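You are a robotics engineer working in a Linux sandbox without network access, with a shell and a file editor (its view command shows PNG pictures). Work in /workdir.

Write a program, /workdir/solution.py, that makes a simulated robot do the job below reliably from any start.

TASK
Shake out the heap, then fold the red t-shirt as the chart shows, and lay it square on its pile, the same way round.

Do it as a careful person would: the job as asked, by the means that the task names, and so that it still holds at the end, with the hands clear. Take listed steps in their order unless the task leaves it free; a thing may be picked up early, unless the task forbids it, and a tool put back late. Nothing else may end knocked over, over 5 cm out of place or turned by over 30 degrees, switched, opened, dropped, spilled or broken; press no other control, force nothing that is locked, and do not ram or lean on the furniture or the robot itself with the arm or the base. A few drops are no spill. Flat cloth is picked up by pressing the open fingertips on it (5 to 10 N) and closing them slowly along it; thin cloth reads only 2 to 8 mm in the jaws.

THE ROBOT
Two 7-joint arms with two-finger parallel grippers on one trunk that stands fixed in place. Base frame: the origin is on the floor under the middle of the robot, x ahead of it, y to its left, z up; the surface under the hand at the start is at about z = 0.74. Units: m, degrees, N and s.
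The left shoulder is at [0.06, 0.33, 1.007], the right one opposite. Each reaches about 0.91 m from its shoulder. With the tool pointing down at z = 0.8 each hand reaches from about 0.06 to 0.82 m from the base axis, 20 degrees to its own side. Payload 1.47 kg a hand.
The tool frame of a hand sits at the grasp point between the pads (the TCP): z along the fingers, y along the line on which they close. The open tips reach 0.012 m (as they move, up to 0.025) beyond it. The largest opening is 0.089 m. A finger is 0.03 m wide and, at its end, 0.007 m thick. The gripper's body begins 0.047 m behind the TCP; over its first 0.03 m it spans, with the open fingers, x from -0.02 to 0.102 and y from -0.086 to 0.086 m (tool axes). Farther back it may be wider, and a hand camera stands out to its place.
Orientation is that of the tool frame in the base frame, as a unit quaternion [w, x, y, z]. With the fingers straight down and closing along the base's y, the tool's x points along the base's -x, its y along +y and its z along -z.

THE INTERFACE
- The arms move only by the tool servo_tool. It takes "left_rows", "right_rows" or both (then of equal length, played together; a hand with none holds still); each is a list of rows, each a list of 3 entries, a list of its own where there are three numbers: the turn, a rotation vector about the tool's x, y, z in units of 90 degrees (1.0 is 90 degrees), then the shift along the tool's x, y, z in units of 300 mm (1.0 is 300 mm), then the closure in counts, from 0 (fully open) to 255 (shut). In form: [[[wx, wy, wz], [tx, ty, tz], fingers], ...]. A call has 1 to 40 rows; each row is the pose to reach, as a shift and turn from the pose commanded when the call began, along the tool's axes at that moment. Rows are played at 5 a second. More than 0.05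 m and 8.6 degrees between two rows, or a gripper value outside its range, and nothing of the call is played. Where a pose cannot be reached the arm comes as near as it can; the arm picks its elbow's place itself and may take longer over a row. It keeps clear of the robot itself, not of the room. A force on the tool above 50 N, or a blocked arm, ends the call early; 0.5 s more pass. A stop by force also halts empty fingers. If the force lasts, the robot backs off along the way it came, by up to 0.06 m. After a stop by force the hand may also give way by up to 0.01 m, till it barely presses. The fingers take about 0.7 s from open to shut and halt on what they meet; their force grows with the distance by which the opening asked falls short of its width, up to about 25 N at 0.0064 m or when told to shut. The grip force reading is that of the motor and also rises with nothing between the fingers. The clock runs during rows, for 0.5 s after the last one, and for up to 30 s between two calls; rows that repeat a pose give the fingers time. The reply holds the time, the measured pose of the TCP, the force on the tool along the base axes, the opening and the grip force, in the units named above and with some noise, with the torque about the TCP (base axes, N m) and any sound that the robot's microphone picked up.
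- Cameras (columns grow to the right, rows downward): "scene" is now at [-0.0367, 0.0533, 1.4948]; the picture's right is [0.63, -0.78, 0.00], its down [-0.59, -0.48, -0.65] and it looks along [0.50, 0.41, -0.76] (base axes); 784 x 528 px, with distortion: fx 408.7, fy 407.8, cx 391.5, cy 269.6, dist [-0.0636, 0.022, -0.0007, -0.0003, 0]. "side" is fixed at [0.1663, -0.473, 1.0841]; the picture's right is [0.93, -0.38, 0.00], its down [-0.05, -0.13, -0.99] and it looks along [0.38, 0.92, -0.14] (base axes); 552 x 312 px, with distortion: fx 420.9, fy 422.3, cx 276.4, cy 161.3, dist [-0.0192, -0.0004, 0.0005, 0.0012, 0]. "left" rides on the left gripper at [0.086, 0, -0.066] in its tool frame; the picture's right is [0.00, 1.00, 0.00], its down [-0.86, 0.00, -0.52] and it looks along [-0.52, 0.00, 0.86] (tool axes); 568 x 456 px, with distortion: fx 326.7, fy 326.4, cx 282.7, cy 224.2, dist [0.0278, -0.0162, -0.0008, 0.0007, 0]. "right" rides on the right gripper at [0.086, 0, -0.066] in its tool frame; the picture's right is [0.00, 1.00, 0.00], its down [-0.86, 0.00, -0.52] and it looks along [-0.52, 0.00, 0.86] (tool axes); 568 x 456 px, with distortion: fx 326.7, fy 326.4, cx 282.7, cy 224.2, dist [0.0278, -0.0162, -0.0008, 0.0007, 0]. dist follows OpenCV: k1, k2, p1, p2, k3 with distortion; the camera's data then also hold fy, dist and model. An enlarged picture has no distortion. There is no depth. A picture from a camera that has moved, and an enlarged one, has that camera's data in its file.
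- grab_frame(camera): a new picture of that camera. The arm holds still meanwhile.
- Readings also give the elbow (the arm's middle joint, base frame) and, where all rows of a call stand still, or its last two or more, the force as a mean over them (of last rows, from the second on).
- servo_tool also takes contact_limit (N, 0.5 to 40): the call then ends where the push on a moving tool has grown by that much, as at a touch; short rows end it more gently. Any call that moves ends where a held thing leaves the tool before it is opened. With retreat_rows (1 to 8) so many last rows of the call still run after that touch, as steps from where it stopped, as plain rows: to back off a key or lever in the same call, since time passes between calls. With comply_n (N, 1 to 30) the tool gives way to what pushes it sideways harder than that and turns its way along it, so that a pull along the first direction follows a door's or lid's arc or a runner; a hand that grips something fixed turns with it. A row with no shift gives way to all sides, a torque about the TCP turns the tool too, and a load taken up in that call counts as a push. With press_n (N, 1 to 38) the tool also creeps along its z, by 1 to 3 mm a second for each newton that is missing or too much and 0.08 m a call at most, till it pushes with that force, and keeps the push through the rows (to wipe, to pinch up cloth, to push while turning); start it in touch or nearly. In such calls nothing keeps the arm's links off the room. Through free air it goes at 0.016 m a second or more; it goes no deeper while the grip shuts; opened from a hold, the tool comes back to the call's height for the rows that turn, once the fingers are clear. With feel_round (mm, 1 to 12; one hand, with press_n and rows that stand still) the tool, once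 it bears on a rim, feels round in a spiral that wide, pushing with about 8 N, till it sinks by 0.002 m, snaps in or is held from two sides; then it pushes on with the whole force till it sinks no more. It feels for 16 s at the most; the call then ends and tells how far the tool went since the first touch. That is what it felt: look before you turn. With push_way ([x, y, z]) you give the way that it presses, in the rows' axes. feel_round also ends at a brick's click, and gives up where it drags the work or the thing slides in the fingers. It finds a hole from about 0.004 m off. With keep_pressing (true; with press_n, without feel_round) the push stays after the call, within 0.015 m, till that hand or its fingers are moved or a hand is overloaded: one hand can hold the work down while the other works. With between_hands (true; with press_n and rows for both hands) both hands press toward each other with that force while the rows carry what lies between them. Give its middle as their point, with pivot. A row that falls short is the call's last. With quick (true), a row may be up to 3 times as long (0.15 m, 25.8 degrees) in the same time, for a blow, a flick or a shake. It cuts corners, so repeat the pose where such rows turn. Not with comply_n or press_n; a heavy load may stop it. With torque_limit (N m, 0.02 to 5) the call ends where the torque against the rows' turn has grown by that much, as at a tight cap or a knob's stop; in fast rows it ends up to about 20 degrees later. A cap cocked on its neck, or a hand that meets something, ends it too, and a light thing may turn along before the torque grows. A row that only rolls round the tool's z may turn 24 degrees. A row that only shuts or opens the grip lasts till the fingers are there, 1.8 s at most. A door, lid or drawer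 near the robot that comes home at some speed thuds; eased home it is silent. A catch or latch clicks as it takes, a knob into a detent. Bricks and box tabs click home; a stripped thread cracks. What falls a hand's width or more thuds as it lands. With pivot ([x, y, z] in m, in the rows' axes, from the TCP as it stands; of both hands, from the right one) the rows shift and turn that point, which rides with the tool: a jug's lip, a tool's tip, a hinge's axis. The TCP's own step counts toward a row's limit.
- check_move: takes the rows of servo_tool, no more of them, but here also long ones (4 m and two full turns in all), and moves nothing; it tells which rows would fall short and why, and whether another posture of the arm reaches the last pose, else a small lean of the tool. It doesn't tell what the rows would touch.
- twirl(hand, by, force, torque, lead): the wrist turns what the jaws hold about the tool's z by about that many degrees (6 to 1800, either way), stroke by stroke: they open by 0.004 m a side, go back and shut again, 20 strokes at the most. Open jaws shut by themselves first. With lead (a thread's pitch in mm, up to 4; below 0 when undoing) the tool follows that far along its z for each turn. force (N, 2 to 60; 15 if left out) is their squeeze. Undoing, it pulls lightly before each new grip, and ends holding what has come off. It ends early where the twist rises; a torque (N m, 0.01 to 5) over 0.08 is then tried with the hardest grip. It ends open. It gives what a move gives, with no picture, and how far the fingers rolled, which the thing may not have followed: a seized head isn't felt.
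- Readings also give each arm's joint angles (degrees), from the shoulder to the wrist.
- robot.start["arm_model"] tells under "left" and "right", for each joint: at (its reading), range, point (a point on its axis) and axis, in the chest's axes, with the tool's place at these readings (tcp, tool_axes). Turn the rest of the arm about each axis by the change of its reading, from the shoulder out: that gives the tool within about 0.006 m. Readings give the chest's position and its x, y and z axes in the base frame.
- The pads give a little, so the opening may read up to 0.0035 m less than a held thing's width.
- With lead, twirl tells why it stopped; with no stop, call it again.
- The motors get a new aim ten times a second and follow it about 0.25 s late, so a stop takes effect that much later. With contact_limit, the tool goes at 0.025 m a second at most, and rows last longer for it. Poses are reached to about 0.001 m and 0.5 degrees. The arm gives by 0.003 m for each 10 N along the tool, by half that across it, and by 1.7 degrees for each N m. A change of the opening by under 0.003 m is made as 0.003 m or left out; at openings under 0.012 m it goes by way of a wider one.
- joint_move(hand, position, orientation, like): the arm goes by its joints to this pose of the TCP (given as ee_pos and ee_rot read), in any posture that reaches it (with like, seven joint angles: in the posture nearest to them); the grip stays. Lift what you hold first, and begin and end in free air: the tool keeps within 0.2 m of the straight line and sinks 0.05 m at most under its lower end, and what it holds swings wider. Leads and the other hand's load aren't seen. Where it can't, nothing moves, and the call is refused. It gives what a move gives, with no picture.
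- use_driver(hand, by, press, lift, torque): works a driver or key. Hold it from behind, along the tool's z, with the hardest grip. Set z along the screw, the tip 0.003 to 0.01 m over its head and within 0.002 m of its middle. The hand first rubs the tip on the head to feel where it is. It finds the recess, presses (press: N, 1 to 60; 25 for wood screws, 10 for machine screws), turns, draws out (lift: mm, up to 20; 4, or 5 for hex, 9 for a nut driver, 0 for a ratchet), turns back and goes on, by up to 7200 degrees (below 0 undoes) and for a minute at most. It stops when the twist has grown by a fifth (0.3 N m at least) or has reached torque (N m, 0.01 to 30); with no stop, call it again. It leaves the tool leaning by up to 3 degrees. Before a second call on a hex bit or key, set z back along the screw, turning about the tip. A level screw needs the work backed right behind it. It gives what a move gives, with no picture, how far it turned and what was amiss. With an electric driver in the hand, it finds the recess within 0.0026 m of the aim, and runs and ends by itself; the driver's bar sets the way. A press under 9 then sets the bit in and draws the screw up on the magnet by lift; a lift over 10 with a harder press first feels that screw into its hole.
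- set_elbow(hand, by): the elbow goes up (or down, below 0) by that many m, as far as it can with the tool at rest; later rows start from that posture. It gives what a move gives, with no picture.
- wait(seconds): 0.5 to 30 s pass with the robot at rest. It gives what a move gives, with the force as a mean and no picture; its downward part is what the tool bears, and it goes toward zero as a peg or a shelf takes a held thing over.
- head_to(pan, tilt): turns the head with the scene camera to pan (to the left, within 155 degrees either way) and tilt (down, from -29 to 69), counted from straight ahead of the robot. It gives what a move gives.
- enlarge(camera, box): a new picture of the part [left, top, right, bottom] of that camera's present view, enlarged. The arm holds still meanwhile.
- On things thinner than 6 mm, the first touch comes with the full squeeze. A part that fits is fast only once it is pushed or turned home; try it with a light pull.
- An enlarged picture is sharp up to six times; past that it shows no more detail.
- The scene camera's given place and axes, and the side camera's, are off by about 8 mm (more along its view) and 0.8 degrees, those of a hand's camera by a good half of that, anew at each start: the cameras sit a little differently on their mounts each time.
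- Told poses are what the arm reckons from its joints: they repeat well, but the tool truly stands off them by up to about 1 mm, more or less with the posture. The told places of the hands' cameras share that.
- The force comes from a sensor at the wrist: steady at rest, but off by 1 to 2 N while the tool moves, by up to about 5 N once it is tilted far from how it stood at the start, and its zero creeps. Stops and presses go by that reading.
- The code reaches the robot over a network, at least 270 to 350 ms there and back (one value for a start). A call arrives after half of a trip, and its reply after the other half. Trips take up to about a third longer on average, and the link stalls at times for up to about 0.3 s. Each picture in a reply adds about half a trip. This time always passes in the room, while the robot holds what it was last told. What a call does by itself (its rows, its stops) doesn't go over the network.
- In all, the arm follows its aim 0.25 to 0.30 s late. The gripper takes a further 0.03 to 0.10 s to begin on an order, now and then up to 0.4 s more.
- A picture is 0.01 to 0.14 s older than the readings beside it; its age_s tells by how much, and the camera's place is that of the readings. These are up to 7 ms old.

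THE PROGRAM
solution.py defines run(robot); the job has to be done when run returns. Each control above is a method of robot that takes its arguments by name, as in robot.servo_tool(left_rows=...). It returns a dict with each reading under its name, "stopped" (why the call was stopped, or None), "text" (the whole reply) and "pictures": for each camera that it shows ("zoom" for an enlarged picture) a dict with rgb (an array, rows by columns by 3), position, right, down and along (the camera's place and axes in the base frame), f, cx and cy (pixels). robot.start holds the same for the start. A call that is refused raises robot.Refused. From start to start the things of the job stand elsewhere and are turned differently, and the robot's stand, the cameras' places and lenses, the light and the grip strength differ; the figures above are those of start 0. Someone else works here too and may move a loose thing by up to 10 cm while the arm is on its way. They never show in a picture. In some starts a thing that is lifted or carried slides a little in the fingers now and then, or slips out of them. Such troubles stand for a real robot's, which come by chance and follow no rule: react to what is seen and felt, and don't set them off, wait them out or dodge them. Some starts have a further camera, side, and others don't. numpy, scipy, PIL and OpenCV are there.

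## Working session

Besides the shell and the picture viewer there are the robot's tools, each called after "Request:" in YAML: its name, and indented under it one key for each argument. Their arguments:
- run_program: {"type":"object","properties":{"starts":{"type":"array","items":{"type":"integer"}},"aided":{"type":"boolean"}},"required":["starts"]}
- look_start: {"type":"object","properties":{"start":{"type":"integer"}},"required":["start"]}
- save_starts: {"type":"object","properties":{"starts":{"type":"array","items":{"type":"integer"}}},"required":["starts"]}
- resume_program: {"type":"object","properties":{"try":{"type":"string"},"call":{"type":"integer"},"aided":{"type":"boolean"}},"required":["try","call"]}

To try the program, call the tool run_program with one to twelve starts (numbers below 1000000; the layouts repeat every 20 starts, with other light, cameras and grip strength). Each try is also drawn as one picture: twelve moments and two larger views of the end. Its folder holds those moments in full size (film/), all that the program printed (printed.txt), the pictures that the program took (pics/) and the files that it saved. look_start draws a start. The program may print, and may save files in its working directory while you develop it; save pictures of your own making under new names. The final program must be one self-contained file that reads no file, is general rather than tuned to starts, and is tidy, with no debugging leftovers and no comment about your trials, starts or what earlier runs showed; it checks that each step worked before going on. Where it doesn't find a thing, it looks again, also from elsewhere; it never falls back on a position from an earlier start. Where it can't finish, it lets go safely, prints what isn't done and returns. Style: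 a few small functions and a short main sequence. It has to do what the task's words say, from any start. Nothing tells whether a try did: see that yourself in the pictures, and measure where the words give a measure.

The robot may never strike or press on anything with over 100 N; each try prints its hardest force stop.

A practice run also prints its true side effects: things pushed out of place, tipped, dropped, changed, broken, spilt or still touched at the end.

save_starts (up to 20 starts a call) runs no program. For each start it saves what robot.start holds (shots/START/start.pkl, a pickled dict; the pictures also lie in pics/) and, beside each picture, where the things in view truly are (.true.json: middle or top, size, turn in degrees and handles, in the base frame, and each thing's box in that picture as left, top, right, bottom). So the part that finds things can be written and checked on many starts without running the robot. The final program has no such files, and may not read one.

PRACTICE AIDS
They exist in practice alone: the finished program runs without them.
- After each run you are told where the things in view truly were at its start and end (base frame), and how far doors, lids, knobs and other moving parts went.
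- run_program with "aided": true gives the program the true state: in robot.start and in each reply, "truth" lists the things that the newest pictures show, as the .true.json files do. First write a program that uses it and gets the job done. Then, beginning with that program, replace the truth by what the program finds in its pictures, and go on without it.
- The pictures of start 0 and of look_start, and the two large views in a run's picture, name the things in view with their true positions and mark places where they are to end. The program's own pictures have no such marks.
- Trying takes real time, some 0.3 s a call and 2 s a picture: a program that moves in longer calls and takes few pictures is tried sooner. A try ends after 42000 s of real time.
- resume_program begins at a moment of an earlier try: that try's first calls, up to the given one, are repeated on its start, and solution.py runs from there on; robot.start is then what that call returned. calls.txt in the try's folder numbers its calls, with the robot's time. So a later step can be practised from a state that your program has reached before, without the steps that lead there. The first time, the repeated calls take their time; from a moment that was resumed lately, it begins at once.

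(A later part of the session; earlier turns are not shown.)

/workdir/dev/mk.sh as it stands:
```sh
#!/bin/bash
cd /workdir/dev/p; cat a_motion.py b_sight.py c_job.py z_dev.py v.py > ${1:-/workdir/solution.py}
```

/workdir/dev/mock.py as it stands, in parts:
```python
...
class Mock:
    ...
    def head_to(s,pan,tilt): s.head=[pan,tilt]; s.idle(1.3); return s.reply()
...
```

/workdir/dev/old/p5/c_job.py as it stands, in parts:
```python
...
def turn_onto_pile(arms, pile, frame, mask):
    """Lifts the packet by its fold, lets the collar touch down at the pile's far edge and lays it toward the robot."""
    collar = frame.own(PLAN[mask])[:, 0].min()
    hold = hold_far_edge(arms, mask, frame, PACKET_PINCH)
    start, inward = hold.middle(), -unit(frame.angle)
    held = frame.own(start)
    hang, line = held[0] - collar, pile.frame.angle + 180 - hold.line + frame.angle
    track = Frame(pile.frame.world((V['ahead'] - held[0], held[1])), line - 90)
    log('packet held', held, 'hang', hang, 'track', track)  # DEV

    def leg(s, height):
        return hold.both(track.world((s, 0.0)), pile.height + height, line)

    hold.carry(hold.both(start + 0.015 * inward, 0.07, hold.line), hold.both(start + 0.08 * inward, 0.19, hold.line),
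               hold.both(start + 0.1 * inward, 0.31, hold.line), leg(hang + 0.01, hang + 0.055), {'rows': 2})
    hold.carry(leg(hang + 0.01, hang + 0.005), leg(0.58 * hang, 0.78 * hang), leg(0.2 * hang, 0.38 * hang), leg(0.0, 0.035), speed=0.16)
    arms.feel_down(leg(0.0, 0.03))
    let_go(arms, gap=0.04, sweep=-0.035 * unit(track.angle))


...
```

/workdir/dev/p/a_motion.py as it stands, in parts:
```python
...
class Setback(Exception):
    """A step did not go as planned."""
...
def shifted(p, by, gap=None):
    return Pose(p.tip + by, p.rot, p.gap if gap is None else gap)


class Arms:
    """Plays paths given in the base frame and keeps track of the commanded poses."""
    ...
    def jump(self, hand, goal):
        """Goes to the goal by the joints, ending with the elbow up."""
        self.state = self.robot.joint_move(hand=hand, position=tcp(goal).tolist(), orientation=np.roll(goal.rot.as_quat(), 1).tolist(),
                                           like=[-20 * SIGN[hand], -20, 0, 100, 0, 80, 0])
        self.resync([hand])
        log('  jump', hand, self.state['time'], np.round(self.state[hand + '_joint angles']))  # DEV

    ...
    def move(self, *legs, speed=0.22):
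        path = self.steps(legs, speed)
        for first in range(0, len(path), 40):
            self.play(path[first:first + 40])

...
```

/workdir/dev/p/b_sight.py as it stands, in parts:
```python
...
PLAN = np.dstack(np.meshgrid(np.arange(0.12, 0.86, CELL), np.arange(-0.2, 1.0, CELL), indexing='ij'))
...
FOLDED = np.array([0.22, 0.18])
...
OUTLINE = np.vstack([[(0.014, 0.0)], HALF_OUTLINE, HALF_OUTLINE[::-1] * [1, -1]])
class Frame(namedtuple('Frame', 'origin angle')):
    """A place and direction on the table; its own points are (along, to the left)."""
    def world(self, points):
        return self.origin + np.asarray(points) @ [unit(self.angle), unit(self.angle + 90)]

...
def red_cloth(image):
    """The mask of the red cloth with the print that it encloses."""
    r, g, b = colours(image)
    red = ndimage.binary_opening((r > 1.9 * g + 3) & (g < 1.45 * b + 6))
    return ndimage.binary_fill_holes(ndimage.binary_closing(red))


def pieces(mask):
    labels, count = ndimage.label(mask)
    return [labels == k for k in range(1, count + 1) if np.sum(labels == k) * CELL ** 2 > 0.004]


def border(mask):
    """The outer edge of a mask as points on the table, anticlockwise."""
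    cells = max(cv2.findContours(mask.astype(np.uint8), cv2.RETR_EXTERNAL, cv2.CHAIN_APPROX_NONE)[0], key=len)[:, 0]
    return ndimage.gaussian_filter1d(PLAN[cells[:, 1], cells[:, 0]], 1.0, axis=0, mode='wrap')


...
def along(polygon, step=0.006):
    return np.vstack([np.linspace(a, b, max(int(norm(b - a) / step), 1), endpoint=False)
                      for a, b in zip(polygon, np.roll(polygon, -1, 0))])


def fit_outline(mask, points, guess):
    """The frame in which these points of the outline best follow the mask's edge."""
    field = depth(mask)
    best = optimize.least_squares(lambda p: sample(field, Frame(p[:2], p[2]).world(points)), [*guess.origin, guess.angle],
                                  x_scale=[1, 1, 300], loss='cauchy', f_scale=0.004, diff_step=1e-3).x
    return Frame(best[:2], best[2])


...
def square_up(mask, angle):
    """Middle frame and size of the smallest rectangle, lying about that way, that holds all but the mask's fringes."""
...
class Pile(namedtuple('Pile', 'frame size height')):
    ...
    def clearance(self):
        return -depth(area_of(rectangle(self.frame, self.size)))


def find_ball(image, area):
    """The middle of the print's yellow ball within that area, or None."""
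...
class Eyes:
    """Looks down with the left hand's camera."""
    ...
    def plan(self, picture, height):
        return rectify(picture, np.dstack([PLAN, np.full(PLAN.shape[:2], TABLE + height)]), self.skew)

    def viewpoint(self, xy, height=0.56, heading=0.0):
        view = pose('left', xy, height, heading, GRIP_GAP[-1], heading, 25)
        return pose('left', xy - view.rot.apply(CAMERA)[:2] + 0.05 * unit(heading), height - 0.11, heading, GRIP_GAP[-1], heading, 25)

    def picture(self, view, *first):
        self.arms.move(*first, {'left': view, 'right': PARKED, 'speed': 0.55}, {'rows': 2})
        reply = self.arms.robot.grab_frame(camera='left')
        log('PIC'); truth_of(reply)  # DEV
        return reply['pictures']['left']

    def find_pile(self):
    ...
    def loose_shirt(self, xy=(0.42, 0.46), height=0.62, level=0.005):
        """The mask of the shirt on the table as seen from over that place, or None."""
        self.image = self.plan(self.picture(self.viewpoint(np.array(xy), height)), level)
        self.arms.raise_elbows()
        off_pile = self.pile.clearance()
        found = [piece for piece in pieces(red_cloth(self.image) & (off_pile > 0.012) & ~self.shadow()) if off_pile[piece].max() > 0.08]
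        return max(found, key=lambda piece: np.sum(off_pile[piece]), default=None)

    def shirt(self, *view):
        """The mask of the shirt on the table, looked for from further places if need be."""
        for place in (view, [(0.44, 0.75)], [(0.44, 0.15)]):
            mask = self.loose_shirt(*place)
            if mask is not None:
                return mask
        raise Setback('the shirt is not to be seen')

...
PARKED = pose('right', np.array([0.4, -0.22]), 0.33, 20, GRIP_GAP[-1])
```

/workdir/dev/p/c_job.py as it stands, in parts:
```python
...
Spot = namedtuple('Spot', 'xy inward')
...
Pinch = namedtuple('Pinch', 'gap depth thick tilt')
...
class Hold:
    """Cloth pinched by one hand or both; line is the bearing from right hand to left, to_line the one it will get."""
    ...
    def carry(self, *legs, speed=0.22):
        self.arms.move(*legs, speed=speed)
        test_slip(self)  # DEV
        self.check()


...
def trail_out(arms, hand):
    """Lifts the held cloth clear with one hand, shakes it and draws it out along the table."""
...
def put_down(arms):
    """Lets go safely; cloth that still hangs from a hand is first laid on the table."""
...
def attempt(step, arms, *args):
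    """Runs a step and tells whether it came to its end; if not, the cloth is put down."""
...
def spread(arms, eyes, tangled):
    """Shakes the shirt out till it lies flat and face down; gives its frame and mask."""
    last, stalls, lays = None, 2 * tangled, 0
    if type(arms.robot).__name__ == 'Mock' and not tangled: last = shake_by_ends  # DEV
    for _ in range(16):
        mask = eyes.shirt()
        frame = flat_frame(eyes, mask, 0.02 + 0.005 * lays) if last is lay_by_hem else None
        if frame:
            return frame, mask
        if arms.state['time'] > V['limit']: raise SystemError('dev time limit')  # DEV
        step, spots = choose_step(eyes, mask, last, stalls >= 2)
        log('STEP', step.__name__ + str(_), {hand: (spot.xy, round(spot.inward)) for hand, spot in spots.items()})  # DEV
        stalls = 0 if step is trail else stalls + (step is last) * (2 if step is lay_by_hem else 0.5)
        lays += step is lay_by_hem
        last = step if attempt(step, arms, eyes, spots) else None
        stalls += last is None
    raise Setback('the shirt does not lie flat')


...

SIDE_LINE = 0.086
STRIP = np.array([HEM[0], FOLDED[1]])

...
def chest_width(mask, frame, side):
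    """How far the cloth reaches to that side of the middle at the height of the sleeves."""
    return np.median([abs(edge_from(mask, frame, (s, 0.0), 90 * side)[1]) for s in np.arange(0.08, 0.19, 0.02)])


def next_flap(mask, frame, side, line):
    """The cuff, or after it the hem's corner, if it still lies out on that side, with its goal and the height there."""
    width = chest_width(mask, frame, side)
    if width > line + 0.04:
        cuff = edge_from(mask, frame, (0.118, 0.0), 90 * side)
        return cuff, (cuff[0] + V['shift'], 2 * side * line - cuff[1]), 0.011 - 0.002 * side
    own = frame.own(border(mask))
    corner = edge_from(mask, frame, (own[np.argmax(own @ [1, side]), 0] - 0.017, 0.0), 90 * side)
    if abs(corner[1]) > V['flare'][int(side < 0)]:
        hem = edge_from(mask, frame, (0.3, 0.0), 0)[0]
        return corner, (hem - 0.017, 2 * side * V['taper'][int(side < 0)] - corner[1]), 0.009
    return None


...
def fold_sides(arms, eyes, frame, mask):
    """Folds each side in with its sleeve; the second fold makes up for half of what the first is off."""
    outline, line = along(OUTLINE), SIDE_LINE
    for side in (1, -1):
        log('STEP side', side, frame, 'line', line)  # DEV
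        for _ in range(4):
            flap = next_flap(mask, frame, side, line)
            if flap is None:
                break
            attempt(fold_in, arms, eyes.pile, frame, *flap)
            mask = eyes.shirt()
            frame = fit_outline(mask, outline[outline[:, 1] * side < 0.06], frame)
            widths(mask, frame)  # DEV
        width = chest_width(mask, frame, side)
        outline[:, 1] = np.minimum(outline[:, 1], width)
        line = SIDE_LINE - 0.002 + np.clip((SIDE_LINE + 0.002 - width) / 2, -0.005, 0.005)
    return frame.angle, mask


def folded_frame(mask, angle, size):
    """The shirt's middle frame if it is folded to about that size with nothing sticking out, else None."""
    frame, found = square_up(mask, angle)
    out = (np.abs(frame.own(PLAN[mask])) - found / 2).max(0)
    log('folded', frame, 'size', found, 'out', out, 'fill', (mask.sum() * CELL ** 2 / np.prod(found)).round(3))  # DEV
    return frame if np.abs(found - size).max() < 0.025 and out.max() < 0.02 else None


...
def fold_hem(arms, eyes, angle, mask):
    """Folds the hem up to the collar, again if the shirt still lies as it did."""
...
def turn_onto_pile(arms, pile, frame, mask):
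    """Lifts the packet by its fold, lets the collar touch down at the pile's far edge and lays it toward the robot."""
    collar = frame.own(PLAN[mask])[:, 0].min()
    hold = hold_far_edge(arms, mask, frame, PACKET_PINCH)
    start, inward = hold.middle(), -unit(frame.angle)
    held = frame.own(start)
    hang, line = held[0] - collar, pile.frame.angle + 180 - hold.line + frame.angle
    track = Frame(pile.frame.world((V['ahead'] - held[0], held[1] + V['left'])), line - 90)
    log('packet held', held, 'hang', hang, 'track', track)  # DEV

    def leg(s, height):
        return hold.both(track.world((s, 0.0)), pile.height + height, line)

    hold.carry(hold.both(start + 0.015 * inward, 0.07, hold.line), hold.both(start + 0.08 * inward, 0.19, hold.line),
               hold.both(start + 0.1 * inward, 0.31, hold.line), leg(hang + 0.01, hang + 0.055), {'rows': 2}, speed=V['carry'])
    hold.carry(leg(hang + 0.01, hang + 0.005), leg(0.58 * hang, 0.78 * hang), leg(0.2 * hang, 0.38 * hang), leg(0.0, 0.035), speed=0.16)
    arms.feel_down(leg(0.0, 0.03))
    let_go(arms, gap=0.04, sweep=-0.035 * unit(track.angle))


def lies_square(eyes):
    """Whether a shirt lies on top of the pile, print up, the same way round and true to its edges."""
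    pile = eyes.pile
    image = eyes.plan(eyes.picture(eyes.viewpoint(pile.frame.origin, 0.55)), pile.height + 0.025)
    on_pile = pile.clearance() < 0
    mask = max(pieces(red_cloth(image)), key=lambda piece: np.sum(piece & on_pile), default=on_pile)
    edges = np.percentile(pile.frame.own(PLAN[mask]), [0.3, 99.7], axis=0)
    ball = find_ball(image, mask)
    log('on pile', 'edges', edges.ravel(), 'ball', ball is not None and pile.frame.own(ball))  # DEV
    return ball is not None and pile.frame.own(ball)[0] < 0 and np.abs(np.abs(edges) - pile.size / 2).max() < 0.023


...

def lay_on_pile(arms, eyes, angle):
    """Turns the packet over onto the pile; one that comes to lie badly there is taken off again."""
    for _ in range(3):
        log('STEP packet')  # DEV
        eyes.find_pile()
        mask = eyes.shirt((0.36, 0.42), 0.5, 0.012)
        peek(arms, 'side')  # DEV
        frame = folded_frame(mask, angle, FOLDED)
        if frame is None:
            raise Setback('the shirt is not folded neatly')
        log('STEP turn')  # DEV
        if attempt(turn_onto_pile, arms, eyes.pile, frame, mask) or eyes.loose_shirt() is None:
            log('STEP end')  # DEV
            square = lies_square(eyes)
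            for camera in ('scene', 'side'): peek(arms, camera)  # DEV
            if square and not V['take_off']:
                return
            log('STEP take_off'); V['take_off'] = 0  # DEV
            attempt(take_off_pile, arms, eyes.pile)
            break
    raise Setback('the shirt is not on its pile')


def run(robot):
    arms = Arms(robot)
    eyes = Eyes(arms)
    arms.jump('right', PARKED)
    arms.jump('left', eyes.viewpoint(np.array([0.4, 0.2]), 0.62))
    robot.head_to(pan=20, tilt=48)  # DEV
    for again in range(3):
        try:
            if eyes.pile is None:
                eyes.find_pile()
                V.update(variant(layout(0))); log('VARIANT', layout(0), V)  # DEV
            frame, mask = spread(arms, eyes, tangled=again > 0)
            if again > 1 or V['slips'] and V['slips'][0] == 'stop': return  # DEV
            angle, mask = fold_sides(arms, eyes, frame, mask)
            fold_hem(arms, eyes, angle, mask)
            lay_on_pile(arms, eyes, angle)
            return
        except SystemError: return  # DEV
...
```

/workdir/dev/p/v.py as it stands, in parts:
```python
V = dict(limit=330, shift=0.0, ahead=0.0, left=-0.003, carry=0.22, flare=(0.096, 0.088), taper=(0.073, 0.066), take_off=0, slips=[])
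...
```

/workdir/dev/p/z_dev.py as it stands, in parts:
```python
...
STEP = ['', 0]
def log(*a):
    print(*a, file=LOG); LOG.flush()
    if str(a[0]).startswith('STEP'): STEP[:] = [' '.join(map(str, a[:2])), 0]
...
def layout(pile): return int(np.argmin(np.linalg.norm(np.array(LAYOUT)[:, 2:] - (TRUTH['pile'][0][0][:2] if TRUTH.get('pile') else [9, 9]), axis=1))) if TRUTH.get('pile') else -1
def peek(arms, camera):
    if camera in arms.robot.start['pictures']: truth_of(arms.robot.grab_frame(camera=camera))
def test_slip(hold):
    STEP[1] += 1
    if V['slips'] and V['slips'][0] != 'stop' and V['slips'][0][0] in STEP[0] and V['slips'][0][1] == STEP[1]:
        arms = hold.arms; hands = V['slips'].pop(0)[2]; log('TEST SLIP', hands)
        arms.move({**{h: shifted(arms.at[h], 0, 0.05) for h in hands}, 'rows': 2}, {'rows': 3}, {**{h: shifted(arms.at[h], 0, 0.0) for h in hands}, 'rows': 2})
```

```bash
cd /workdir; python3 - <<'EOF'
import re
p='dev/p/c_job.py'; s=open(p).read()
def rep(a,b):
    global s
    assert s.count(a)==1,(s.count(a),a); s=s.replace(a,b)
rep('''SIDE_LINE = 0.086
''','''# How far from the middle the sides are folded, at the chest and at the hem.
SIDE_LINE, HEM_LINE = 0.086, 0.071
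''')
rep("return cuff, (cuff[0] + V['shift'], 2 * side * line - cuff[1]), 0.011 - 0.002 * side","return cuff, (cuff[0], 2 * side * line - cuff[1]), 0.011 - 0.002 * side")
rep("if abs(corner[1]) > V['flare'][int(side < 0)]:","if abs(corner[1]) > SIDE_LINE:")
rep("2 * side * V['taper'][int(side < 0)] - corner[1])","2 * side * HEM_LINE - corner[1])")
rep('''    outline, line = along(OUTLINE), SIDE_LINE
    for side in (1, -1):
        log('STEP side', side, frame, 'line', line)  # DEV
''','''    line = SIDE_LINE
    for side in (1, -1):
        log('STEP side', side, frame, 'line', line)  # DEV
        outline = frame.own(border(mask))[::3]
''')
rep("frame = fit_outline(mask, outline[outline[:, 1] * side < 0.06], frame)","frame = fit_outline(mask, outline[outline[:, 1] * side < 0.05], frame)")
rep('''        width = chest_width(mask, frame, side)
        outline[:, 1] = np.minimum(outline[:, 1], width)
        line = SIDE_LINE - 0.002 + np.clip((SIDE_LINE + 0.002 - width) / 2, -0.005, 0.005)
''','''        line += np.clip((SIDE_LINE + 0.001 - chest_width(mask, frame, side)) / 2, -0.004, 0.004)
''')
rep("track = Frame(pile.frame.world((V['ahead'] - held[0], held[1] + V['left'])), line - 90)","track = Frame(pile.frame.world((-held[0], held[1])), line - 90)")
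rep("{'rows': 2}, speed=V['carry'])","{'rows': 2})")
i=s.index('def lies_square'); s=s[:i]+'''def lay_on_pile(arms, eyes, angle):
    """Turns the packet over onto the pile, again if it still lies folded on the table."""
    for _ in range(3):
        log('STEP packet')  # DEV
        eyes.find_pile()
        mask = eyes.shirt((0.36, 0.42), 0.5, 0.012)
        frame = folded_frame(mask, angle, FOLDED)
        if frame is None:
            raise Setback('the shirt is not folded neatly')
        log('STEP turn')  # DEV
        if attempt(turn_onto_pile, arms, eyes.pile, frame, mask) or eyes.loose_shirt() is None:
            return
    raise Setback('the shirt is not on its pile')


def stands_out(mask, angle):
    """How far anything stands out of the folded shirt's sides."""
    own = square_up(mask, angle)[0].own(border(mask))
    across = own[np.abs(own[:, 0]) < 0.09, 1]
    return max(side.max() - np.median(side) for side in (across[across > 0], -across[across < 0]))


def lies_square(eyes):
    """Whether a neat shirt lies on top of the pile, print up, the same way round and true to its edges."""
    log('STEP end')  # DEV
    pile = eyes.pile
    image = eyes.plan(eyes.picture(eyes.viewpoint(pile.frame.origin, 0.55)), pile.height + 0.025)
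    on_pile = pile.clearance() < 0
    mask = max(pieces(red_cloth(image)), key=lambda piece: np.sum(piece & on_pile), default=on_pile)
    edges = np.percentile(pile.frame.own(PLAN[mask]), [0.3, 99.7], axis=0)
    ball = find_ball(image, mask)
    log('on pile', 'edges', edges.ravel(), 'ball', ball is not None and pile.frame.own(ball), 'out', stands_out(mask, pile.frame.angle).round(3))  # DEV
    for camera in ('scene', 'side'): peek(eyes.arms, camera)  # DEV
    if V['take_off']: V['take_off'] -= 1; return False  # DEV
    return (ball is not None and pile.frame.own(ball)[0] < 0 and np.abs(np.abs(edges) - pile.size / 2).max() < 0.023
            and stands_out(mask, pile.frame.angle) < 0.012)


def take_off_pile(arms, pile):
    """Lifts a badly laid shirt back onto the table."""
    log('STEP take_off')  # DEV
    Hold(arms, {'left': Spot(pile.frame.origin, 90.0)}, Pinch(0.05, 0.025, pile.height + 0.025, 0))
    trail_out(arms, 'left')


def get_ready(arms, eyes):
    arms.jump('right', PARKED)
    arms.jump('left', eyes.viewpoint(np.array([0.4, 0.2]), 0.62))
    arms.robot.head_to(pan=20, tilt=48)  # DEV
    eyes.find_pile()
    V.update(variant(layout(0))); log('VARIANT', layout(0), V)  # DEV


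def run(robot):
    arms = Arms(robot)
    eyes = Eyes(arms)
    laid = False
    for again in range(3):
        try:
            if eyes.pile is None:
                get_ready(arms, eyes)
            if again and arms.state['time'] > V['limit'] - 200: return  # DEV
            if laid and eyes.loose_shirt() is None:
                take_off_pile(arms, eyes.pile)
            laid = False
            frame, mask = spread(arms, eyes, tangled=again > 0)
            angle, mask = fold_sides(arms, eyes, frame, mask)
            fold_hem(arms, eyes, angle, mask)
            lay_on_pile(arms, eyes, angle)
            laid = True
            if lies_square(eyes):
                return
            trouble = 'the shirt does not lie square on its pile'
        except SystemError: return  # DEV
        except (Setback, robot.Refused) as why:
            trouble = why
            log('SETBACK', why)  # DEV
            put_down(arms)
    print('Not done:', trouble)
'''
rep("if arms.state['time'] > V['limit']: raise","if arms.state['time'] > V['limit'] - 130: raise")
open(p,'w').write(s)
open('dev/p/v.py','w').write('''V = dict(limit=620, take_off=0, slips=[])
def variant(k):
    redo = dict(take_off=1)
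    return {
     1: redo, 5: redo, 7: redo, 9: redo, 11: redo, 14: redo, 16: redo, 8: redo,
     4: dict(slips=[('turn', 1, ['right'])]), 12: dict(slips=[('hem fold', 1, ['left'])]),
     17: dict(slips=[('lay_by_hem', 1, ['right'])]), 15: dict(slips=[('shake_by_ends0', 1, ['left', 'right'])]),
    }.get(k, {})
''')
EOF
cat dev/mock.py | head -70; grep -n "take_off\|slips" dev/old/p*/v.py | cut -c1-220
```

```text
"""Stand-in robot + cloth + cameras for development."""
import sys, os, pickle, json, runpy, time, numpy as np, cv2
sys.path.insert(0,'/workdir/dev')
from kin import *
from cloth import *
from scipy.spatial.transform import Slerp
H=('left','right')
GS=[0,80,130,170,210,255]
ext=lambda g:float(np.interp(g,GS,[0.0122,0.0208,0.0237,0.0249,0.0253,0.0245])); opn=lambda g:float(np.interp(g,GS,[0.089,0.061,0.0435,0.0296,0.0155,0]))
g_of=lambda o:float(np.interp(-o,[-0.089,-0.061,-0.0435,-0.0296,-0.0155,0],GS))
def rz(a): return Rot.from_euler('z',a,degrees=True).as_matrix()
def texture():
    t=np.zeros((2,450,480,3),np.uint8); t[:]=(178,52,46); px=lambda p:np.int32(np.round(np.array(p)*[1000,-1000]+[240,10]))
    for k in (0,1):
        cv2.line(t[k],px((-.15,-.407)),px((.15,-.407)),(150,40,38),2); cv2.ellipse(t[k],px((0,0)),(62,55 if k==0 else 30),0,0,180,(150,40,38),2)
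    cv2.fillPoly(t[0],[px([(-.023,-.085),(.023,-.085),(.01,-.137),(-.01,-.137)])],(225,210,195)); cv2.circle(t[0],px((0,-.147)),11,(205,165,50),-1)
    cv2.putText(t[0],'JUNIORS',px((-.042,-.192)),0,0.66,(220,195,180),3); return t
TEX=texture()
BOXT=i32([[0,1,3],[0,3,2],[4,5,7],[4,7,6],[0,1,5],[0,5,4],[2,3,7],[2,7,6],[0,2,6],[0,6,4],[1,3,7],[1,7,5]]); BOXV=np.array([[x,y,z] for z in(-1,1) for y in(-1,1) for x in(-1,1)],float)
def heap(c,seed):
    rng=np.random.default_rng(seed); X=c.P*[1,1,c.h*0.55]+[0,0.17,0.003]; like=seed<100
    if seed>=200:
        if seed%2: X=X*[-1,1,-1]+[0,0,0.006]
        return (X+[0,0.04,0])@rz(-105).T+[0.02,0.05,0]
    if seed%2 and not like: X=X*[-1,1,-1]+[0,0,0.006]
    c.set(X+ORG); c.boxes([]); go=lambda n:[c.advance() for _ in range(n)]
    if like:
        ks=[np.linalg.norm(c.P[:,:2]-[k*0.2,-0.146+rng.uniform(-.02,.02)],axis=1)<0.016 for k in(-1,1)]
        for v,n in (((-0.01,0,0.3),120),((0,0,0),40),((-0.005,0.02,-0.3),112)):
            for k,m in zip((-1,1),ks): c.w[m]=0; c.kv[m,:3]=np.array(v)*[k,1,1]
            go(n)
    else:
        k=np.linalg.norm(c.P[:,:2]-[rng.uniform(-.1,.1),rng.uniform(-.3,-.1)],axis=1)<0.012; c.w[k]=0
        for v,n in ((0.3,110),(-0.25,100)): c.kv[k,2]=v; go(n)
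    c.w[:]=1; c.kv[:]=0; go(100)
    X=c.X-ORG; X[:,:2]-=X[:,:2].mean(0); return X@rz(120).T
class Refused(Exception): pass
class Mock:
    Refused=Refused
    def __init__(s,i,seed=0,turn=None,state=None,slip=0,**kw):
        s.rng=np.random.default_rng(i*100+seed); s.start=pickle.load(open(f'/workdir/shots/{i%20}/start.pkl','rb')); s.pics0=s.start['pictures']; s.slip=slip
        s.things=json.load(open(f'/workdir/shots/{i%20}/pics/000_scene.true.json'))['things']
        s.pile=[t for t in s.things if t['name'].startswith(('folded','shirt board'))]
        s.c=Cloth(**{**dict(bend=0.012),**kw}); s.t=0; s.n=0; s.head=s.start['head pan, tilt']; s.head0=list(s.head); s.film=[]; s.maxf=0; s.calm=0; s.busy=0
        if state is None:
            f=f'/workdir/dev/heap{seed}.npy'
            if not os.path.exists(f): np.save(f,heap(s.c,seed))
            if turn is None: turn=0
            state=np.load(f)@rz(turn).T+[0.44,0.43,0.74]
        s.c.set(state)
        s.q={h:np.array(s.start[h+'_joint angles']) for h in H}; s.cmd={h:fk(h,s.q[h]) for h in H}; s.cur={h:[np.r_[s.cmd[h][0],s.cmd[h][1].ravel()]]*2 for h in H}
        s.g={h:0. for h in H}; s.gc={h:0. for h in H}; s.held={h:None for h in H}; s.under={h:None for h in H}; s.gmax={h:255 for h in H}; s.fb={}
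        s.cerr={k:(s.rng.normal(0,0.0025,3),Rot.from_rotvec(s.rng.normal(0,0.0045,3)).as_matrix()) for k in('left','right','scene','side')}
        s.pb=[(np.array(t['centre'])*[1,1,0]+[0,0,np.mean(t['foot_top_z'])],rz(t['yaw']),np.r_[t['size'][:2],np.ptp(t['foot_top_z'])]/2,np.zeros(3),0.6,True) for t in s.pile]
        s.start.update(s.reply()); s.start['pictures']={k:s.render(k) for k in s.pics0}
    def pose(s,h):
        a=s.cur[h][1]; U,_,V=np.linalg.svd(a[3:].reshape(3,3)); return a[:3].copy(),U@V
    def fingers(s,h):
        p,R=s.pose(h); o=opn(s.g[h]); L=ext(s.g[h])
        return [(p+R@[0,k*(o/2+0.0035),L-0.025],R,np.array([0.014,0.0035,0.025])) for k in(-1,1)]
    def ground(s,p):
        z=0.74
        for o,R,hs,*_ in s.pb:
            if np.all(np.abs((p-o)@R)[:2]<hs[:2]): z=max(z,o[2]+hs[2])
        return z
    def low(s,h):
        pts=np.concatenate([o+(BOXV[4:]*hs)@R.T for o,R,hs in s.fingers(h)]); return min(p[2]-s.ground(p) for p in pts)
    def layers(s,ids):
        if not len(ids): return 0
        from scipy.sparse.csgraph import connected_components
dev/old/p4/v.py:1:V = dict(limit=250, drag=0.01, line=0.082, width=0.18, cuff_at=0.118, shift=0.0, corner_first=0, strip_drop=(0.036, 0.018, 0.02), ahead=0.0, sweep=0.035, slips=[])
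dev/old/p4/v.py:9:     9: dict(slips=[('shake_by_ends', 3, ['left']), 'stop']),
dev/old/p4/v.py:10:     11: dict(slips=[('lay_by_hem', 2, ['right']), 'stop']),
dev/old/p4/v.py:11:     14: dict(limit=320, slips=[('turn', 1, ['right'])]),
dev/old/p4b/v.py:1:V = dict(limit=250, drag=0.01, line=0.082, width=0.18, cuff_at=0.118, shift=0.0, corner_first=0, strip_drop=(0.036, 0.018, 0.02), ahead=0.0, sweep=0.035, slips=[])
dev/old/p4b/v.py:9:     9: dict(slips=[('shake_by_ends', 3, ['left']), 'stop']),
dev/old/p4b/v.py:10:     11: dict(slips=[('lay_by_hem', 2, ['right']), 'stop']),
dev/old/p4b/v.py:11:     14: dict(limit=320, slips=[('turn', 1, ['right'])]),
dev/old/p5/v.py:1:V = dict(limit=330, shift=0.0, ahead=-0.001, take_off=0, slips=[])
dev/old/p5/v.py:7:     9: dict(slips=[('shake_by_ends', 3, ['left'])]),
dev/old/p5/v.py:8:     11: dict(slips=[('lay_by_hem', 2, ['right'])]),
dev/old/p5/v.py:9:     14: dict(limit=400, slips=[('STEP turn', 1, ['right'])]),
dev/old/p5/v.py:10:     18: dict(limit=400, take_off=1),
dev/old/p6/v.py:1:V = dict(limit=330, shift=0.0, ahead=0.0, left=-0.003, carry=0.22, flare=(0.096, 0.088), taper=(0.073, 0.066), take_off=0, slips=[])
```

```bash
cd /workdir; python3 - <<'EOF'
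p='dev/p/c_job.py'; s=open(p).read()
a='''        self.arms.move(*legs, speed=speed)
        test_slip(self)  # DEV
'''
assert a in s
s=s.replace(a,'''        legs = test_slip(self, legs, speed)  # DEV
        self.arms.move(*legs, speed=speed)
''')
open(p,'w').write(s)
p='dev/p/z_dev.py'; s=open(p).read()
i=s.index('def test_slip'); s=s[:i]+'''def test_slip(hold, legs, speed):
    STEP[1] += 1
    if V['slips'] and V['slips'][0][0] in STEP[0] and V['slips'][0][1] == STEP[1]:
        arms = hold.arms; hands = V['slips'].pop(0)[2]; log('TEST SLIP', hands); k = (len(legs) + 1) // 2
        arms.move(*legs[:k], speed=speed); legs = legs[k:] or [{h: arms.at[h] for h in hands}]
        arms.move({**{h: shifted(arms.at[h], 0, 0.05) for h in hands}, 'rows': 2}, {'rows': 3}, {**{h: shifted(arms.at[h], 0, 0.0) for h in hands}, 'rows': 2})
    return legs
'''
open(p,'w').write(s)
open('dev/p/v.py','w').write('''V = dict(limit=620, take_off=0, slips=[])
def variant(k):
    redo = dict(take_off=1)
    return {
     1: redo, 5: redo, 7: redo, 9: redo, 11: redo, 14: redo, 16: redo, 8: redo,
     18: dict(slips=[('STEP turn', 1, ['right'])]), 12: dict(slips=[('hem fold', 1, ['left'])]),
     17: dict(slips=[('shake_by_ends0', 1, ['left', 'right']), ('lay_by_hem', 1, ['right'])]), 4: dict(slips=[('side 1', 1, ['left']), ('side -1', 1, ['left'])]),
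    }.get(k, {})
''')
EOF
bash dev/mk.sh; time python3 dev/mock.py 0,200,0 2>&1 | tail -5; grep -v "^  t\|truth\|PIC" /tmp/m/0_200_0/log.txt | cut -c1-200 | tail -40
```

```text
trial 0 200 0 {'edges_mm': [9.0, -35.0, -10.0, 21.0], 'top': 0.834, 'neck': [-0.032, 0.121], 'chest_z': 0.817, 'maxf': 4, 't': 173, 'busy': 124} real 94
  jump right 3.8 [ 19. -23.  -1. 121.  -0.  82.  -2.]
  jump left 7.6 [ -7. -34.  20. 103.   6.  84.  12.]
pile Pile(frame=Frame(origin=array([0.469, 0.061]), angle=np.float64(2.2909340858459473)), size=array([0.241, 0.197]), height=np.float64(0.05080042172788379)) skew [0.003 0.006]
VARIANT 0 {'limit': 620, 'take_off': 0, 'slips': []}
  hem misfit 0.26 (array([0.294, 0.675]), array([0.219, 0.394]))
  print 805 0.086
STEP shake_by_ends0 {'left': (array([0.616, 0.668]), -117), 'right': (array([0.5  , 0.239]), 84)}
  pull 0.407 11.2
  hem misfit 0.46 (array([0.31 , 0.659]), array([0.273, 0.378]))
  print 708 0.086
STEP lay_by_hem1 {'left': (array([0.309, 0.639]), -8), 'right': (array([0.277, 0.398]), -8)}
  pull 0.258 15.3
place Frame(origin=array([0.235, 0.475]), angle=-16.0) frame Frame(origin=array([0.241, 0.472]), angle=np.float64(-15.787056985233749)) lack body 0.009 sleeves 0.042 cover 0.907
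  print 0 0
STEP side 1 Frame(origin=array([0.241, 0.472]), angle=np.float64(-15.787056985233749)) line 0.086
fold_in [0.118 0.175] [0.118 0.017]
  depth 0.02
   widths 1 [67, 70, 73, 74, 75, 75, 76, 77, 76, 78, 79, 80, 81, 81] ends 0.001 0.423
   widths -1 [115, 162, 186, 172, 155, 146, 146, 146, 146, 146, 146, 147, 145, 145] ends 0.001 0.423
STEP side -1 Frame(origin=array([0.24 , 0.471]), angle=np.float64(-15.753850117504633)) line 0.09
fold_in [ 0.118 -0.172] [ 0.118 -0.028]
  depth 0.02
   widths 1 [64, 69, 72, 75, 76, 76, 76, 77, 77, 76, 76, 78, 78, 79] ends 0.002 0.421
   widths -1 [93, 93, 96, 96, 97, 97, 97, 97, 97, 97, 98, 121, 116, 67] ends 0.002 0.421
fold_in [ 0.393 -0.113] [ 0.402 -0.049]
  depth 0.02
   widths 1 [65, 68, 72, 75, 76, 76, 75, 76, 76, 78, 76, 77, 78, 76] ends 0.001 0.421
   widths -1 [85, 88, 90, 92, 93, 92, 90, 90, 89, 87, 85, 80, 69, 9] ends 0.001 0.421
STEP hem fold
folded Frame(origin=array([0.452, 0.415]), angle=np.float64(-11.390004237043302)) size [0.408 0.164] out [0.009 0.003] fill 0.978
spots [array([0.207, 0.057]), array([ 0.192, -0.051])]
STEP packet
pile Pile(frame=Frame(origin=array([0.471, 0.063]), angle=np.float64(3.594137191772461)), size=array([0.241, 0.197]), height=np.float64(0.05103566666425019)) skew [0.003 0.006]
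folded Frame(origin=array([0.347, 0.427]), angle=np.float64(-11.890004237043302)) size [0.202 0.18 ] out [0.008 0.003] fill 0.967
STEP turn
spots [array([0.098, 0.066]), array([ 0.101, -0.064])]
packet held [0.065 0.002] hang 0.17497700746275907 track Frame(origin=array([0.405, 0.061]), angle=np.float64(2.264709706226782))
STEP end
on pile edges [-0.111 -0.093  0.119  0.092] ball [-0.018  0.013] out 0.004
real	1m34.846s
user	1m34.555s
sys	0m0.317s
```

Request:
run_program:
  starts: [81,84,85,87,88,89,91,92,94,96,97,98]
  aided: true

```text
start 81: the program ran to its end; ended at 504 s after 240 calls; force stops 0; side effects: none; picture: runs/016_start81/film.png
truly, at the start (base frame, m): red t-shirt middle [0.443, 0.434, 0.772], its own corners (two of the hem, then the upper outer ends) [[0.364, 0.43, 0.741], [0.436, 0.439, 0.741], [0.492, 0.336, 0.741], [0.388, 0.511, 0.741]], the middle of its top edge [0.527, 0.412, 0.745], 20% lying open; folded red t-shirt middle [0.392, 0.055, 0.779], turned -74.0 degrees; folded red t-shirt middle [0.402, 0.066, 0.758], turned -77.0 degrees; shirt board middle [0.396, 0.06, 0.746], turned -75.0 degrees
truly, at the end (base frame, m): red t-shirt middle [0.554, 0.539, 0.75], its own corners (two of the hem, then the upper outer ends) [[0.4, 0.532, 0.742], [0.576, 0.655, 0.743], [0.489, 0.697, 0.741], [0.564, 0.288, 0.755]], the middle of its top edge [0.466, 0.459, 0.742], 47% lying open; folded red t-shirt middle [0.392, 0.055, 0.779], turned -74.0 degrees; folded red t-shirt middle [0.402, 0.067, 0.758], turned -77.0 degrees; shirt board middle [0.396, 0.06, 0.746], turned -75.0 degrees

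start 84: the program ran to its end; ended at 328 s after 155 calls; force stops 0; side effects: none; picture: runs/016_start84/film.png
truly, at the start (base frame, m): red t-shirt middle [0.437, 0.416, 0.772], its own corners (two of the hem, then the upper outer ends) [[0.516, 0.421, 0.741], [0.444, 0.412, 0.741], [0.387, 0.514, 0.741], [0.492, 0.339, 0.741]], the middle of its top edge [0.353, 0.438, 0.745], 20% lying open; folded red t-shirt middle [0.466, 0.053, 0.779], turned -91.0 degrees; folded red t-shirt middle [0.476, 0.054, 0.758], turned -94.0 degrees; shirt board middle [0.471, 0.057, 0.746], turned -92.0 degrees
truly, at the end (base frame, m): red t-shirt middle [0.455, 0.058, 0.806], its own corners (two of the hem, then the upper outer ends) [[0.506, 0.094, 0.792], [0.525, 0.024, 0.793], [0.485, 0.023, 0.819], [0.502, 0.106, 0.818]], the middle of its top edge [0.586, 0.054, 0.786], 29% lying open; folded red t-shirt middle [0.466, 0.053, 0.779], turned -91.0 degrees; folded red t-shirt middle [0.476, 0.054, 0.758], turned -94.0 degrees; shirt board middle [0.471, 0.057, 0.746], turned -92.0 degrees

start 85: the program ran to its end; ended at 497 s after 234 calls; force stops 0; side effects: none; picture: runs/016_start85/film.png
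truly, at the start (base frame, m): red t-shirt middle [0.443, 0.434, 0.772], its own corners (two of the hem, then the upper outer ends) [[0.364, 0.43, 0.741], [0.436, 0.439, 0.741], [0.492, 0.336, 0.741], [0.388, 0.511, 0.741]], the middle of its top edge [0.527, 0.412, 0.745], 20% lying open; folded red t-shirt middle [0.455, 0.039, 0.779], turned -94.0 degrees; folded red t-shirt middle [0.465, 0.039, 0.758], turned -97.0 degrees; shirt board middle [0.46, 0.044, 0.746], turned -95.0 degrees
truly, at the end (base frame, m): red t-shirt middle [0.536, 0.523, 0.754], its own corners (two of the hem, then the upper outer ends) [[0.465, 0.513, 0.745], [0.541, 0.695, 0.743], [0.475, 0.643, 0.75], [0.587, 0.301, 0.759]], the middle of its top edge [0.428, 0.446, 0.742], 46% lying open; folded red t-shirt middle [0.455, 0.04, 0.779], turned -94.0 degrees; folded red t-shirt middle [0.465, 0.039, 0.758], turned -97.0 degrees; shirt board middle [0.46, 0.044, 0.746], turned -95.0 degrees

start 87: the program ran to its end; ended at 544 s after 248 calls; force stops 0; side effects: none; picture: runs/016_start87/film.png
truly, at the start (base frame, m): red t-shirt middle [0.443, 0.434, 0.772], its own corners (two of the hem, then the upper outer ends) [[0.364, 0.43, 0.741], [0.436, 0.439, 0.741], [0.492, 0.336, 0.741], [0.388, 0.511, 0.741]], the middle of its top edge [0.527, 0.412, 0.745], 20% lying open; folded red t-shirt middle [0.456, 0.071, 0.779], turned -63.0 degrees; folded red t-shirt middle [0.463, 0.076, 0.758], turned -66.0 degrees; shirt board middle [0.458, 0.078, 0.746], turned -65.0 degrees
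truly, at the end (base frame, m): red t-shirt middle [0.502, 0.51, 0.746], its own corners (two of the hem, then the upper outer ends) [[0.313, 0.702, 0.742], [0.27, 0.378, 0.744], [0.588, 0.29, 0.753], [0.641, 0.685, 0.742]], the middle of its top edge [0.663, 0.484, 0.742], 85% lying open; folded red t-shirt middle [0.456, 0.071, 0.779], turned -63.0 degrees; folded red t-shirt middle [0.463, 0.076, 0.758], turned -66.0 degrees

start 88: the program ran to its end; ended at 491 s after 223 calls; force stops 0; side effects: none; picture: runs/016_start88/film.png
truly, at the start (base frame, m): red t-shirt middle [0.437, 0.416, 0.772], its own corners (two of the hem, then the upper outer ends) [[0.516, 0.42, 0.741], [0.444, 0.411, 0.741], [0.388, 0.514, 0.741], [0.492, 0.339, 0.741]], the middle of its top edge [0.353, 0.438, 0.745], 20% lying open; folded red t-shirt middle [0.482, 0.077, 0.779], turned -101.0 degrees; folded red t-shirt middle [0.491, 0.075, 0.758], turned -104.0 degrees; shirt board middle [0.488, 0.081, 0.746], turned -102.0 degrees
truly, at the end (base frame, m): red t-shirt middle [0.545, 0.534, 0.75], its own corners (two of the hem, then the upper outer ends) [[0.564, 0.276, 0.761], [0.45, 0.434, 0.742], [0.62, 0.697, 0.743], [0.353, 0.523, 0.748]], the middle of its top edge [0.541, 0.701, 0.742], 56% lying open; folded red t-shirt middle [0.482, 0.077, 0.779], turned -101.0 degrees

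start 89: the program ran to its end; ended at 500 s after 221 calls; force stops 0; side effects: none; picture: runs/016_start89/film.png
truly, at the start (base frame, m): red t-shirt middle [0.443, 0.434, 0.772], its own corners (two of the hem, then the upper outer ends) [[0.364, 0.43, 0.741], [0.436, 0.439, 0.741], [0.492, 0.336, 0.741], [0.388, 0.511, 0.741]], the middle of its top edge [0.527, 0.412, 0.745], 20% lying open; folded red t-shirt middle [0.391, 0.067, 0.779], turned -83.0 degrees; folded red t-shirt middle [0.402, 0.077, 0.758], turned -85.0 degrees; shirt board middle [0.395, 0.072, 0.746], turned -84.0 degrees
truly, at the end (base frame, m): red t-shirt middle [0.519, 0.528, 0.748], its own corners (two of the hem, then the upper outer ends) [[0.353, 0.725, 0.742], [0.291, 0.405, 0.743], [0.519, 0.296, 0.773], [0.622, 0.714, 0.741]], the middle of its top edge [0.648, 0.511, 0.745], 75% lying open; folded red t-shirt middle [0.391, 0.067, 0.779], turned -83.0 degrees; folded red t-shirt middle [0.402, 0.077, 0.758], turned -85.0 degrees; shirt board middle [0.395, 0.072, 0.746], turned -84.0 degrees

start 91: the program ran to its end; ended at 514 s after 239 calls; force stops 0; side effects: none; picture: runs/016_start91/film.png
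truly, at the start (base frame, m): red t-shirt middle [0.443, 0.434, 0.772], its own corners (two of the hem, then the upper outer ends) [[0.364, 0.43, 0.741], [0.436, 0.439, 0.741], [0.492, 0.336, 0.741], [0.388, 0.511, 0.741]], the middle of its top edge [0.527, 0.412, 0.745], 20% lying open; folded red t-shirt middle [0.381, 0.058, 0.779], turned -99.0 degrees; folded red t-shirt middle [0.39, 0.055, 0.758], turned -102.0 degrees; shirt board middle [0.386, 0.062, 0.746], turned -101.0 degrees
truly, at the end (base frame, m): red t-shirt middle [0.521, 0.538, 0.746], its own corners (two of the hem, then the upper outer ends) [[0.349, 0.743, 0.742], [0.282, 0.421, 0.745], [0.577, 0.288, 0.762], [0.632, 0.728, 0.764]], the middle of its top edge [0.677, 0.504, 0.742], 85% lying open; folded red t-shirt middle [0.381, 0.058, 0.779], turned -99.0 degrees; folded red t-shirt middle [0.39, 0.056, 0.758], turned -102.0 degrees; shirt board middle [0.386, 0.062, 0.746], turned -101.0 degrees

start 92: the program ran to its end; ended at 283 s after 133 calls; force stops 0; side effects: none; picture: runs/016_start92/film.png
truly, at the start (base frame, m): red t-shirt middle [0.437, 0.416, 0.772], its own corners (two of the hem, then the upper outer ends) [[0.516, 0.42, 0.741], [0.444, 0.411, 0.741], [0.388, 0.514, 0.741], [0.492, 0.339, 0.741]], the middle of its top edge [0.353, 0.438, 0.745], 20% lying open; folded red t-shirt middle [0.395, 0.065, 0.779], turned -92.0 degrees; folded red t-shirt middle [0.405, 0.066, 0.758], turned -95.0 degrees; shirt board middle [0.4, 0.069, 0.746], turned -93.0 degrees
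truly, at the end (base frame, m): red t-shirt middle [0.379, 0.067, 0.804], its own corners (two of the hem, then the upper outer ends) [[0.337, 0.061, 0.818], [0.449, 0.018, 0.807], [0.423, 0.07, 0.79], [0.433, 0.048, 0.805]], the middle of its top edge [0.514, 0.071, 0.784], 31% lying open; folded red t-shirt middle [0.395, 0.065, 0.779], turned -92.0 degrees; folded red t-shirt middle [0.405, 0.066, 0.758], turned -95.0 degrees; shirt board middle [0.4, 0.069, 0.746], turned -93.0 degrees

start 94: the program ran to its end; ended at 536 s after 251 calls; force stops 0; side effects: none; picture: runs/016_start94/film.png
truly, at the start (base frame, m): red t-shirt middle [0.443, 0.434, 0.772], its own corners (two of the hem, then the upper outer ends) [[0.364, 0.43, 0.741], [0.436, 0.439, 0.741], [0.492, 0.336, 0.741], [0.388, 0.511, 0.741]], the middle of its top edge [0.527, 0.412, 0.745], 20% lying open; folded red t-shirt middle [0.419, 0.039, 0.779], turned -87.0 degrees; folded red t-shirt middle [0.43, 0.045, 0.758], turned -90.0 degrees; shirt board middle [0.424, 0.044, 0.746], turned -88.0 degrees
truly, at the end (base frame, m): red t-shirt middle [0.523, 0.488, 0.748], its own corners (two of the hem, then the upper outer ends) [[0.292, 0.364, 0.742], [0.357, 0.682, 0.744], [0.606, 0.679, 0.749], [0.584, 0.284, 0.741]], the middle of its top edge [0.604, 0.5, 0.742], 72% lying open; folded red t-shirt middle [0.419, 0.039, 0.779], turned -87.0 degrees; folded red t-shirt middle [0.43, 0.045, 0.758], turned -90.0 degrees; shirt board middle [0.424, 0.044, 0.746], turned -88.0 degrees

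start 96: the program ran to its end; ended at 511 s after 234 calls; force stops 0; side effects: none; picture: runs/016_start96/film.png
truly, at the start (base frame, m): red t-shirt middle [0.443, 0.434, 0.772], its own corners (two of the hem, then the upper outer ends) [[0.364, 0.43, 0.741], [0.436, 0.439, 0.741], [0.492, 0.336, 0.741], [0.388, 0.511, 0.741]], the middle of its top edge [0.527, 0.412, 0.745], 20% lying open; folded red t-shirt middle [0.357, 0.061, 0.779], turned -100.0 degrees; folded red t-shirt middle [0.366, 0.058, 0.758], turned -103.0 degrees; shirt board middle [0.363, 0.064, 0.746], turned -101.0 degrees
truly, at the end (base frame, m): red t-shirt middle [0.451, 0.427, 0.751], its own corners (two of the hem, then the upper outer ends) [[0.56, 0.272, 0.756], [0.368, 0.24, 0.742], [0.467, 0.395, 0.741], [0.606, 0.586, 0.758]], the middle of its top edge [0.414, 0.553, 0.745], 61% lying open; folded red t-shirt middle [0.357, 0.061, 0.779], turned -100.0 degrees; folded red t-shirt middle [0.366, 0.058, 0.758], turned -103.0 degrees; shirt board middle [0.363, 0.064, 0.746], turned -101.0 degrees

start 97: the program ran to its end; ended at 612 s after 271 calls; force stops 0; side effects: none; picture: runs/016_start97/film.png
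truly, at the start (base frame, m): red t-shirt middle [0.437, 0.416, 0.772], its own corners (two of the hem, then the upper outer ends) [[0.516, 0.421, 0.741], [0.444, 0.412, 0.741], [0.387, 0.514, 0.741], [0.492, 0.339, 0.741]], the middle of its top edge [0.353, 0.438, 0.745], 20% lying open; folded red t-shirt middle [0.468, 0.072, 0.779], turned -92.0 degrees; folded red t-shirt middle [0.478, 0.073, 0.758], turned -94.0 degrees; shirt board middle [0.473, 0.076, 0.746], turned -93.0 degrees
truly, at the end (base frame, m): red t-shirt middle [0.455, 0.07, 0.805], its own corners (two of the hem, then the upper outer ends) [[0.513, 0.11, 0.791], [0.538, 0.02, 0.794], [0.504, 0.108, 0.802], [0.503, 0.055, 0.803]], the middle of its top edge [0.588, 0.066, 0.789], 29% lying open; folded red t-shirt middle [0.468, 0.072, 0.779], turned -92.0 degrees; folded red t-shirt middle [0.478, 0.073, 0.758], turned -94.0 degrees

start 98: the program ran to its end; ended at 517 s after 234 calls; force stops 0; side effects: none; picture: runs/016_start98/film.png
truly, at the start (base frame, m): red t-shirt middle [0.443, 0.434, 0.772], its own corners (two of the hem, then the upper outer ends) [[0.364, 0.43, 0.741], [0.436, 0.439, 0.741], [0.492, 0.336, 0.741], [0.388, 0.511, 0.741]], the middle of its top edge [0.527, 0.412, 0.745], 20% lying open; folded red t-shirt middle [0.426, 0.069, 0.779], turned -77.0 degrees; folded red t-shirt middle [0.437, 0.081, 0.758], turned -80.0 degrees; shirt board middle [0.43, 0.075, 0.746], turned -78.0 degrees
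truly, at the end (base frame, m): red t-shirt middle [0.496, 0.432, 0.752], its own corners (two of the hem, then the upper outer ends) [[0.502, 0.602, 0.742], [0.518, 0.588, 0.742], [0.458, 0.295, 0.751], [0.34, 0.394, 0.741]], the middle of its top edge [0.539, 0.296, 0.784], 51% lying open; folded red t-shirt middle [0.426, 0.069, 0.779], turned -77.0 degrees; folded red t-shirt middle [0.437, 0.081, 0.758], turned -80.0 degrees
```

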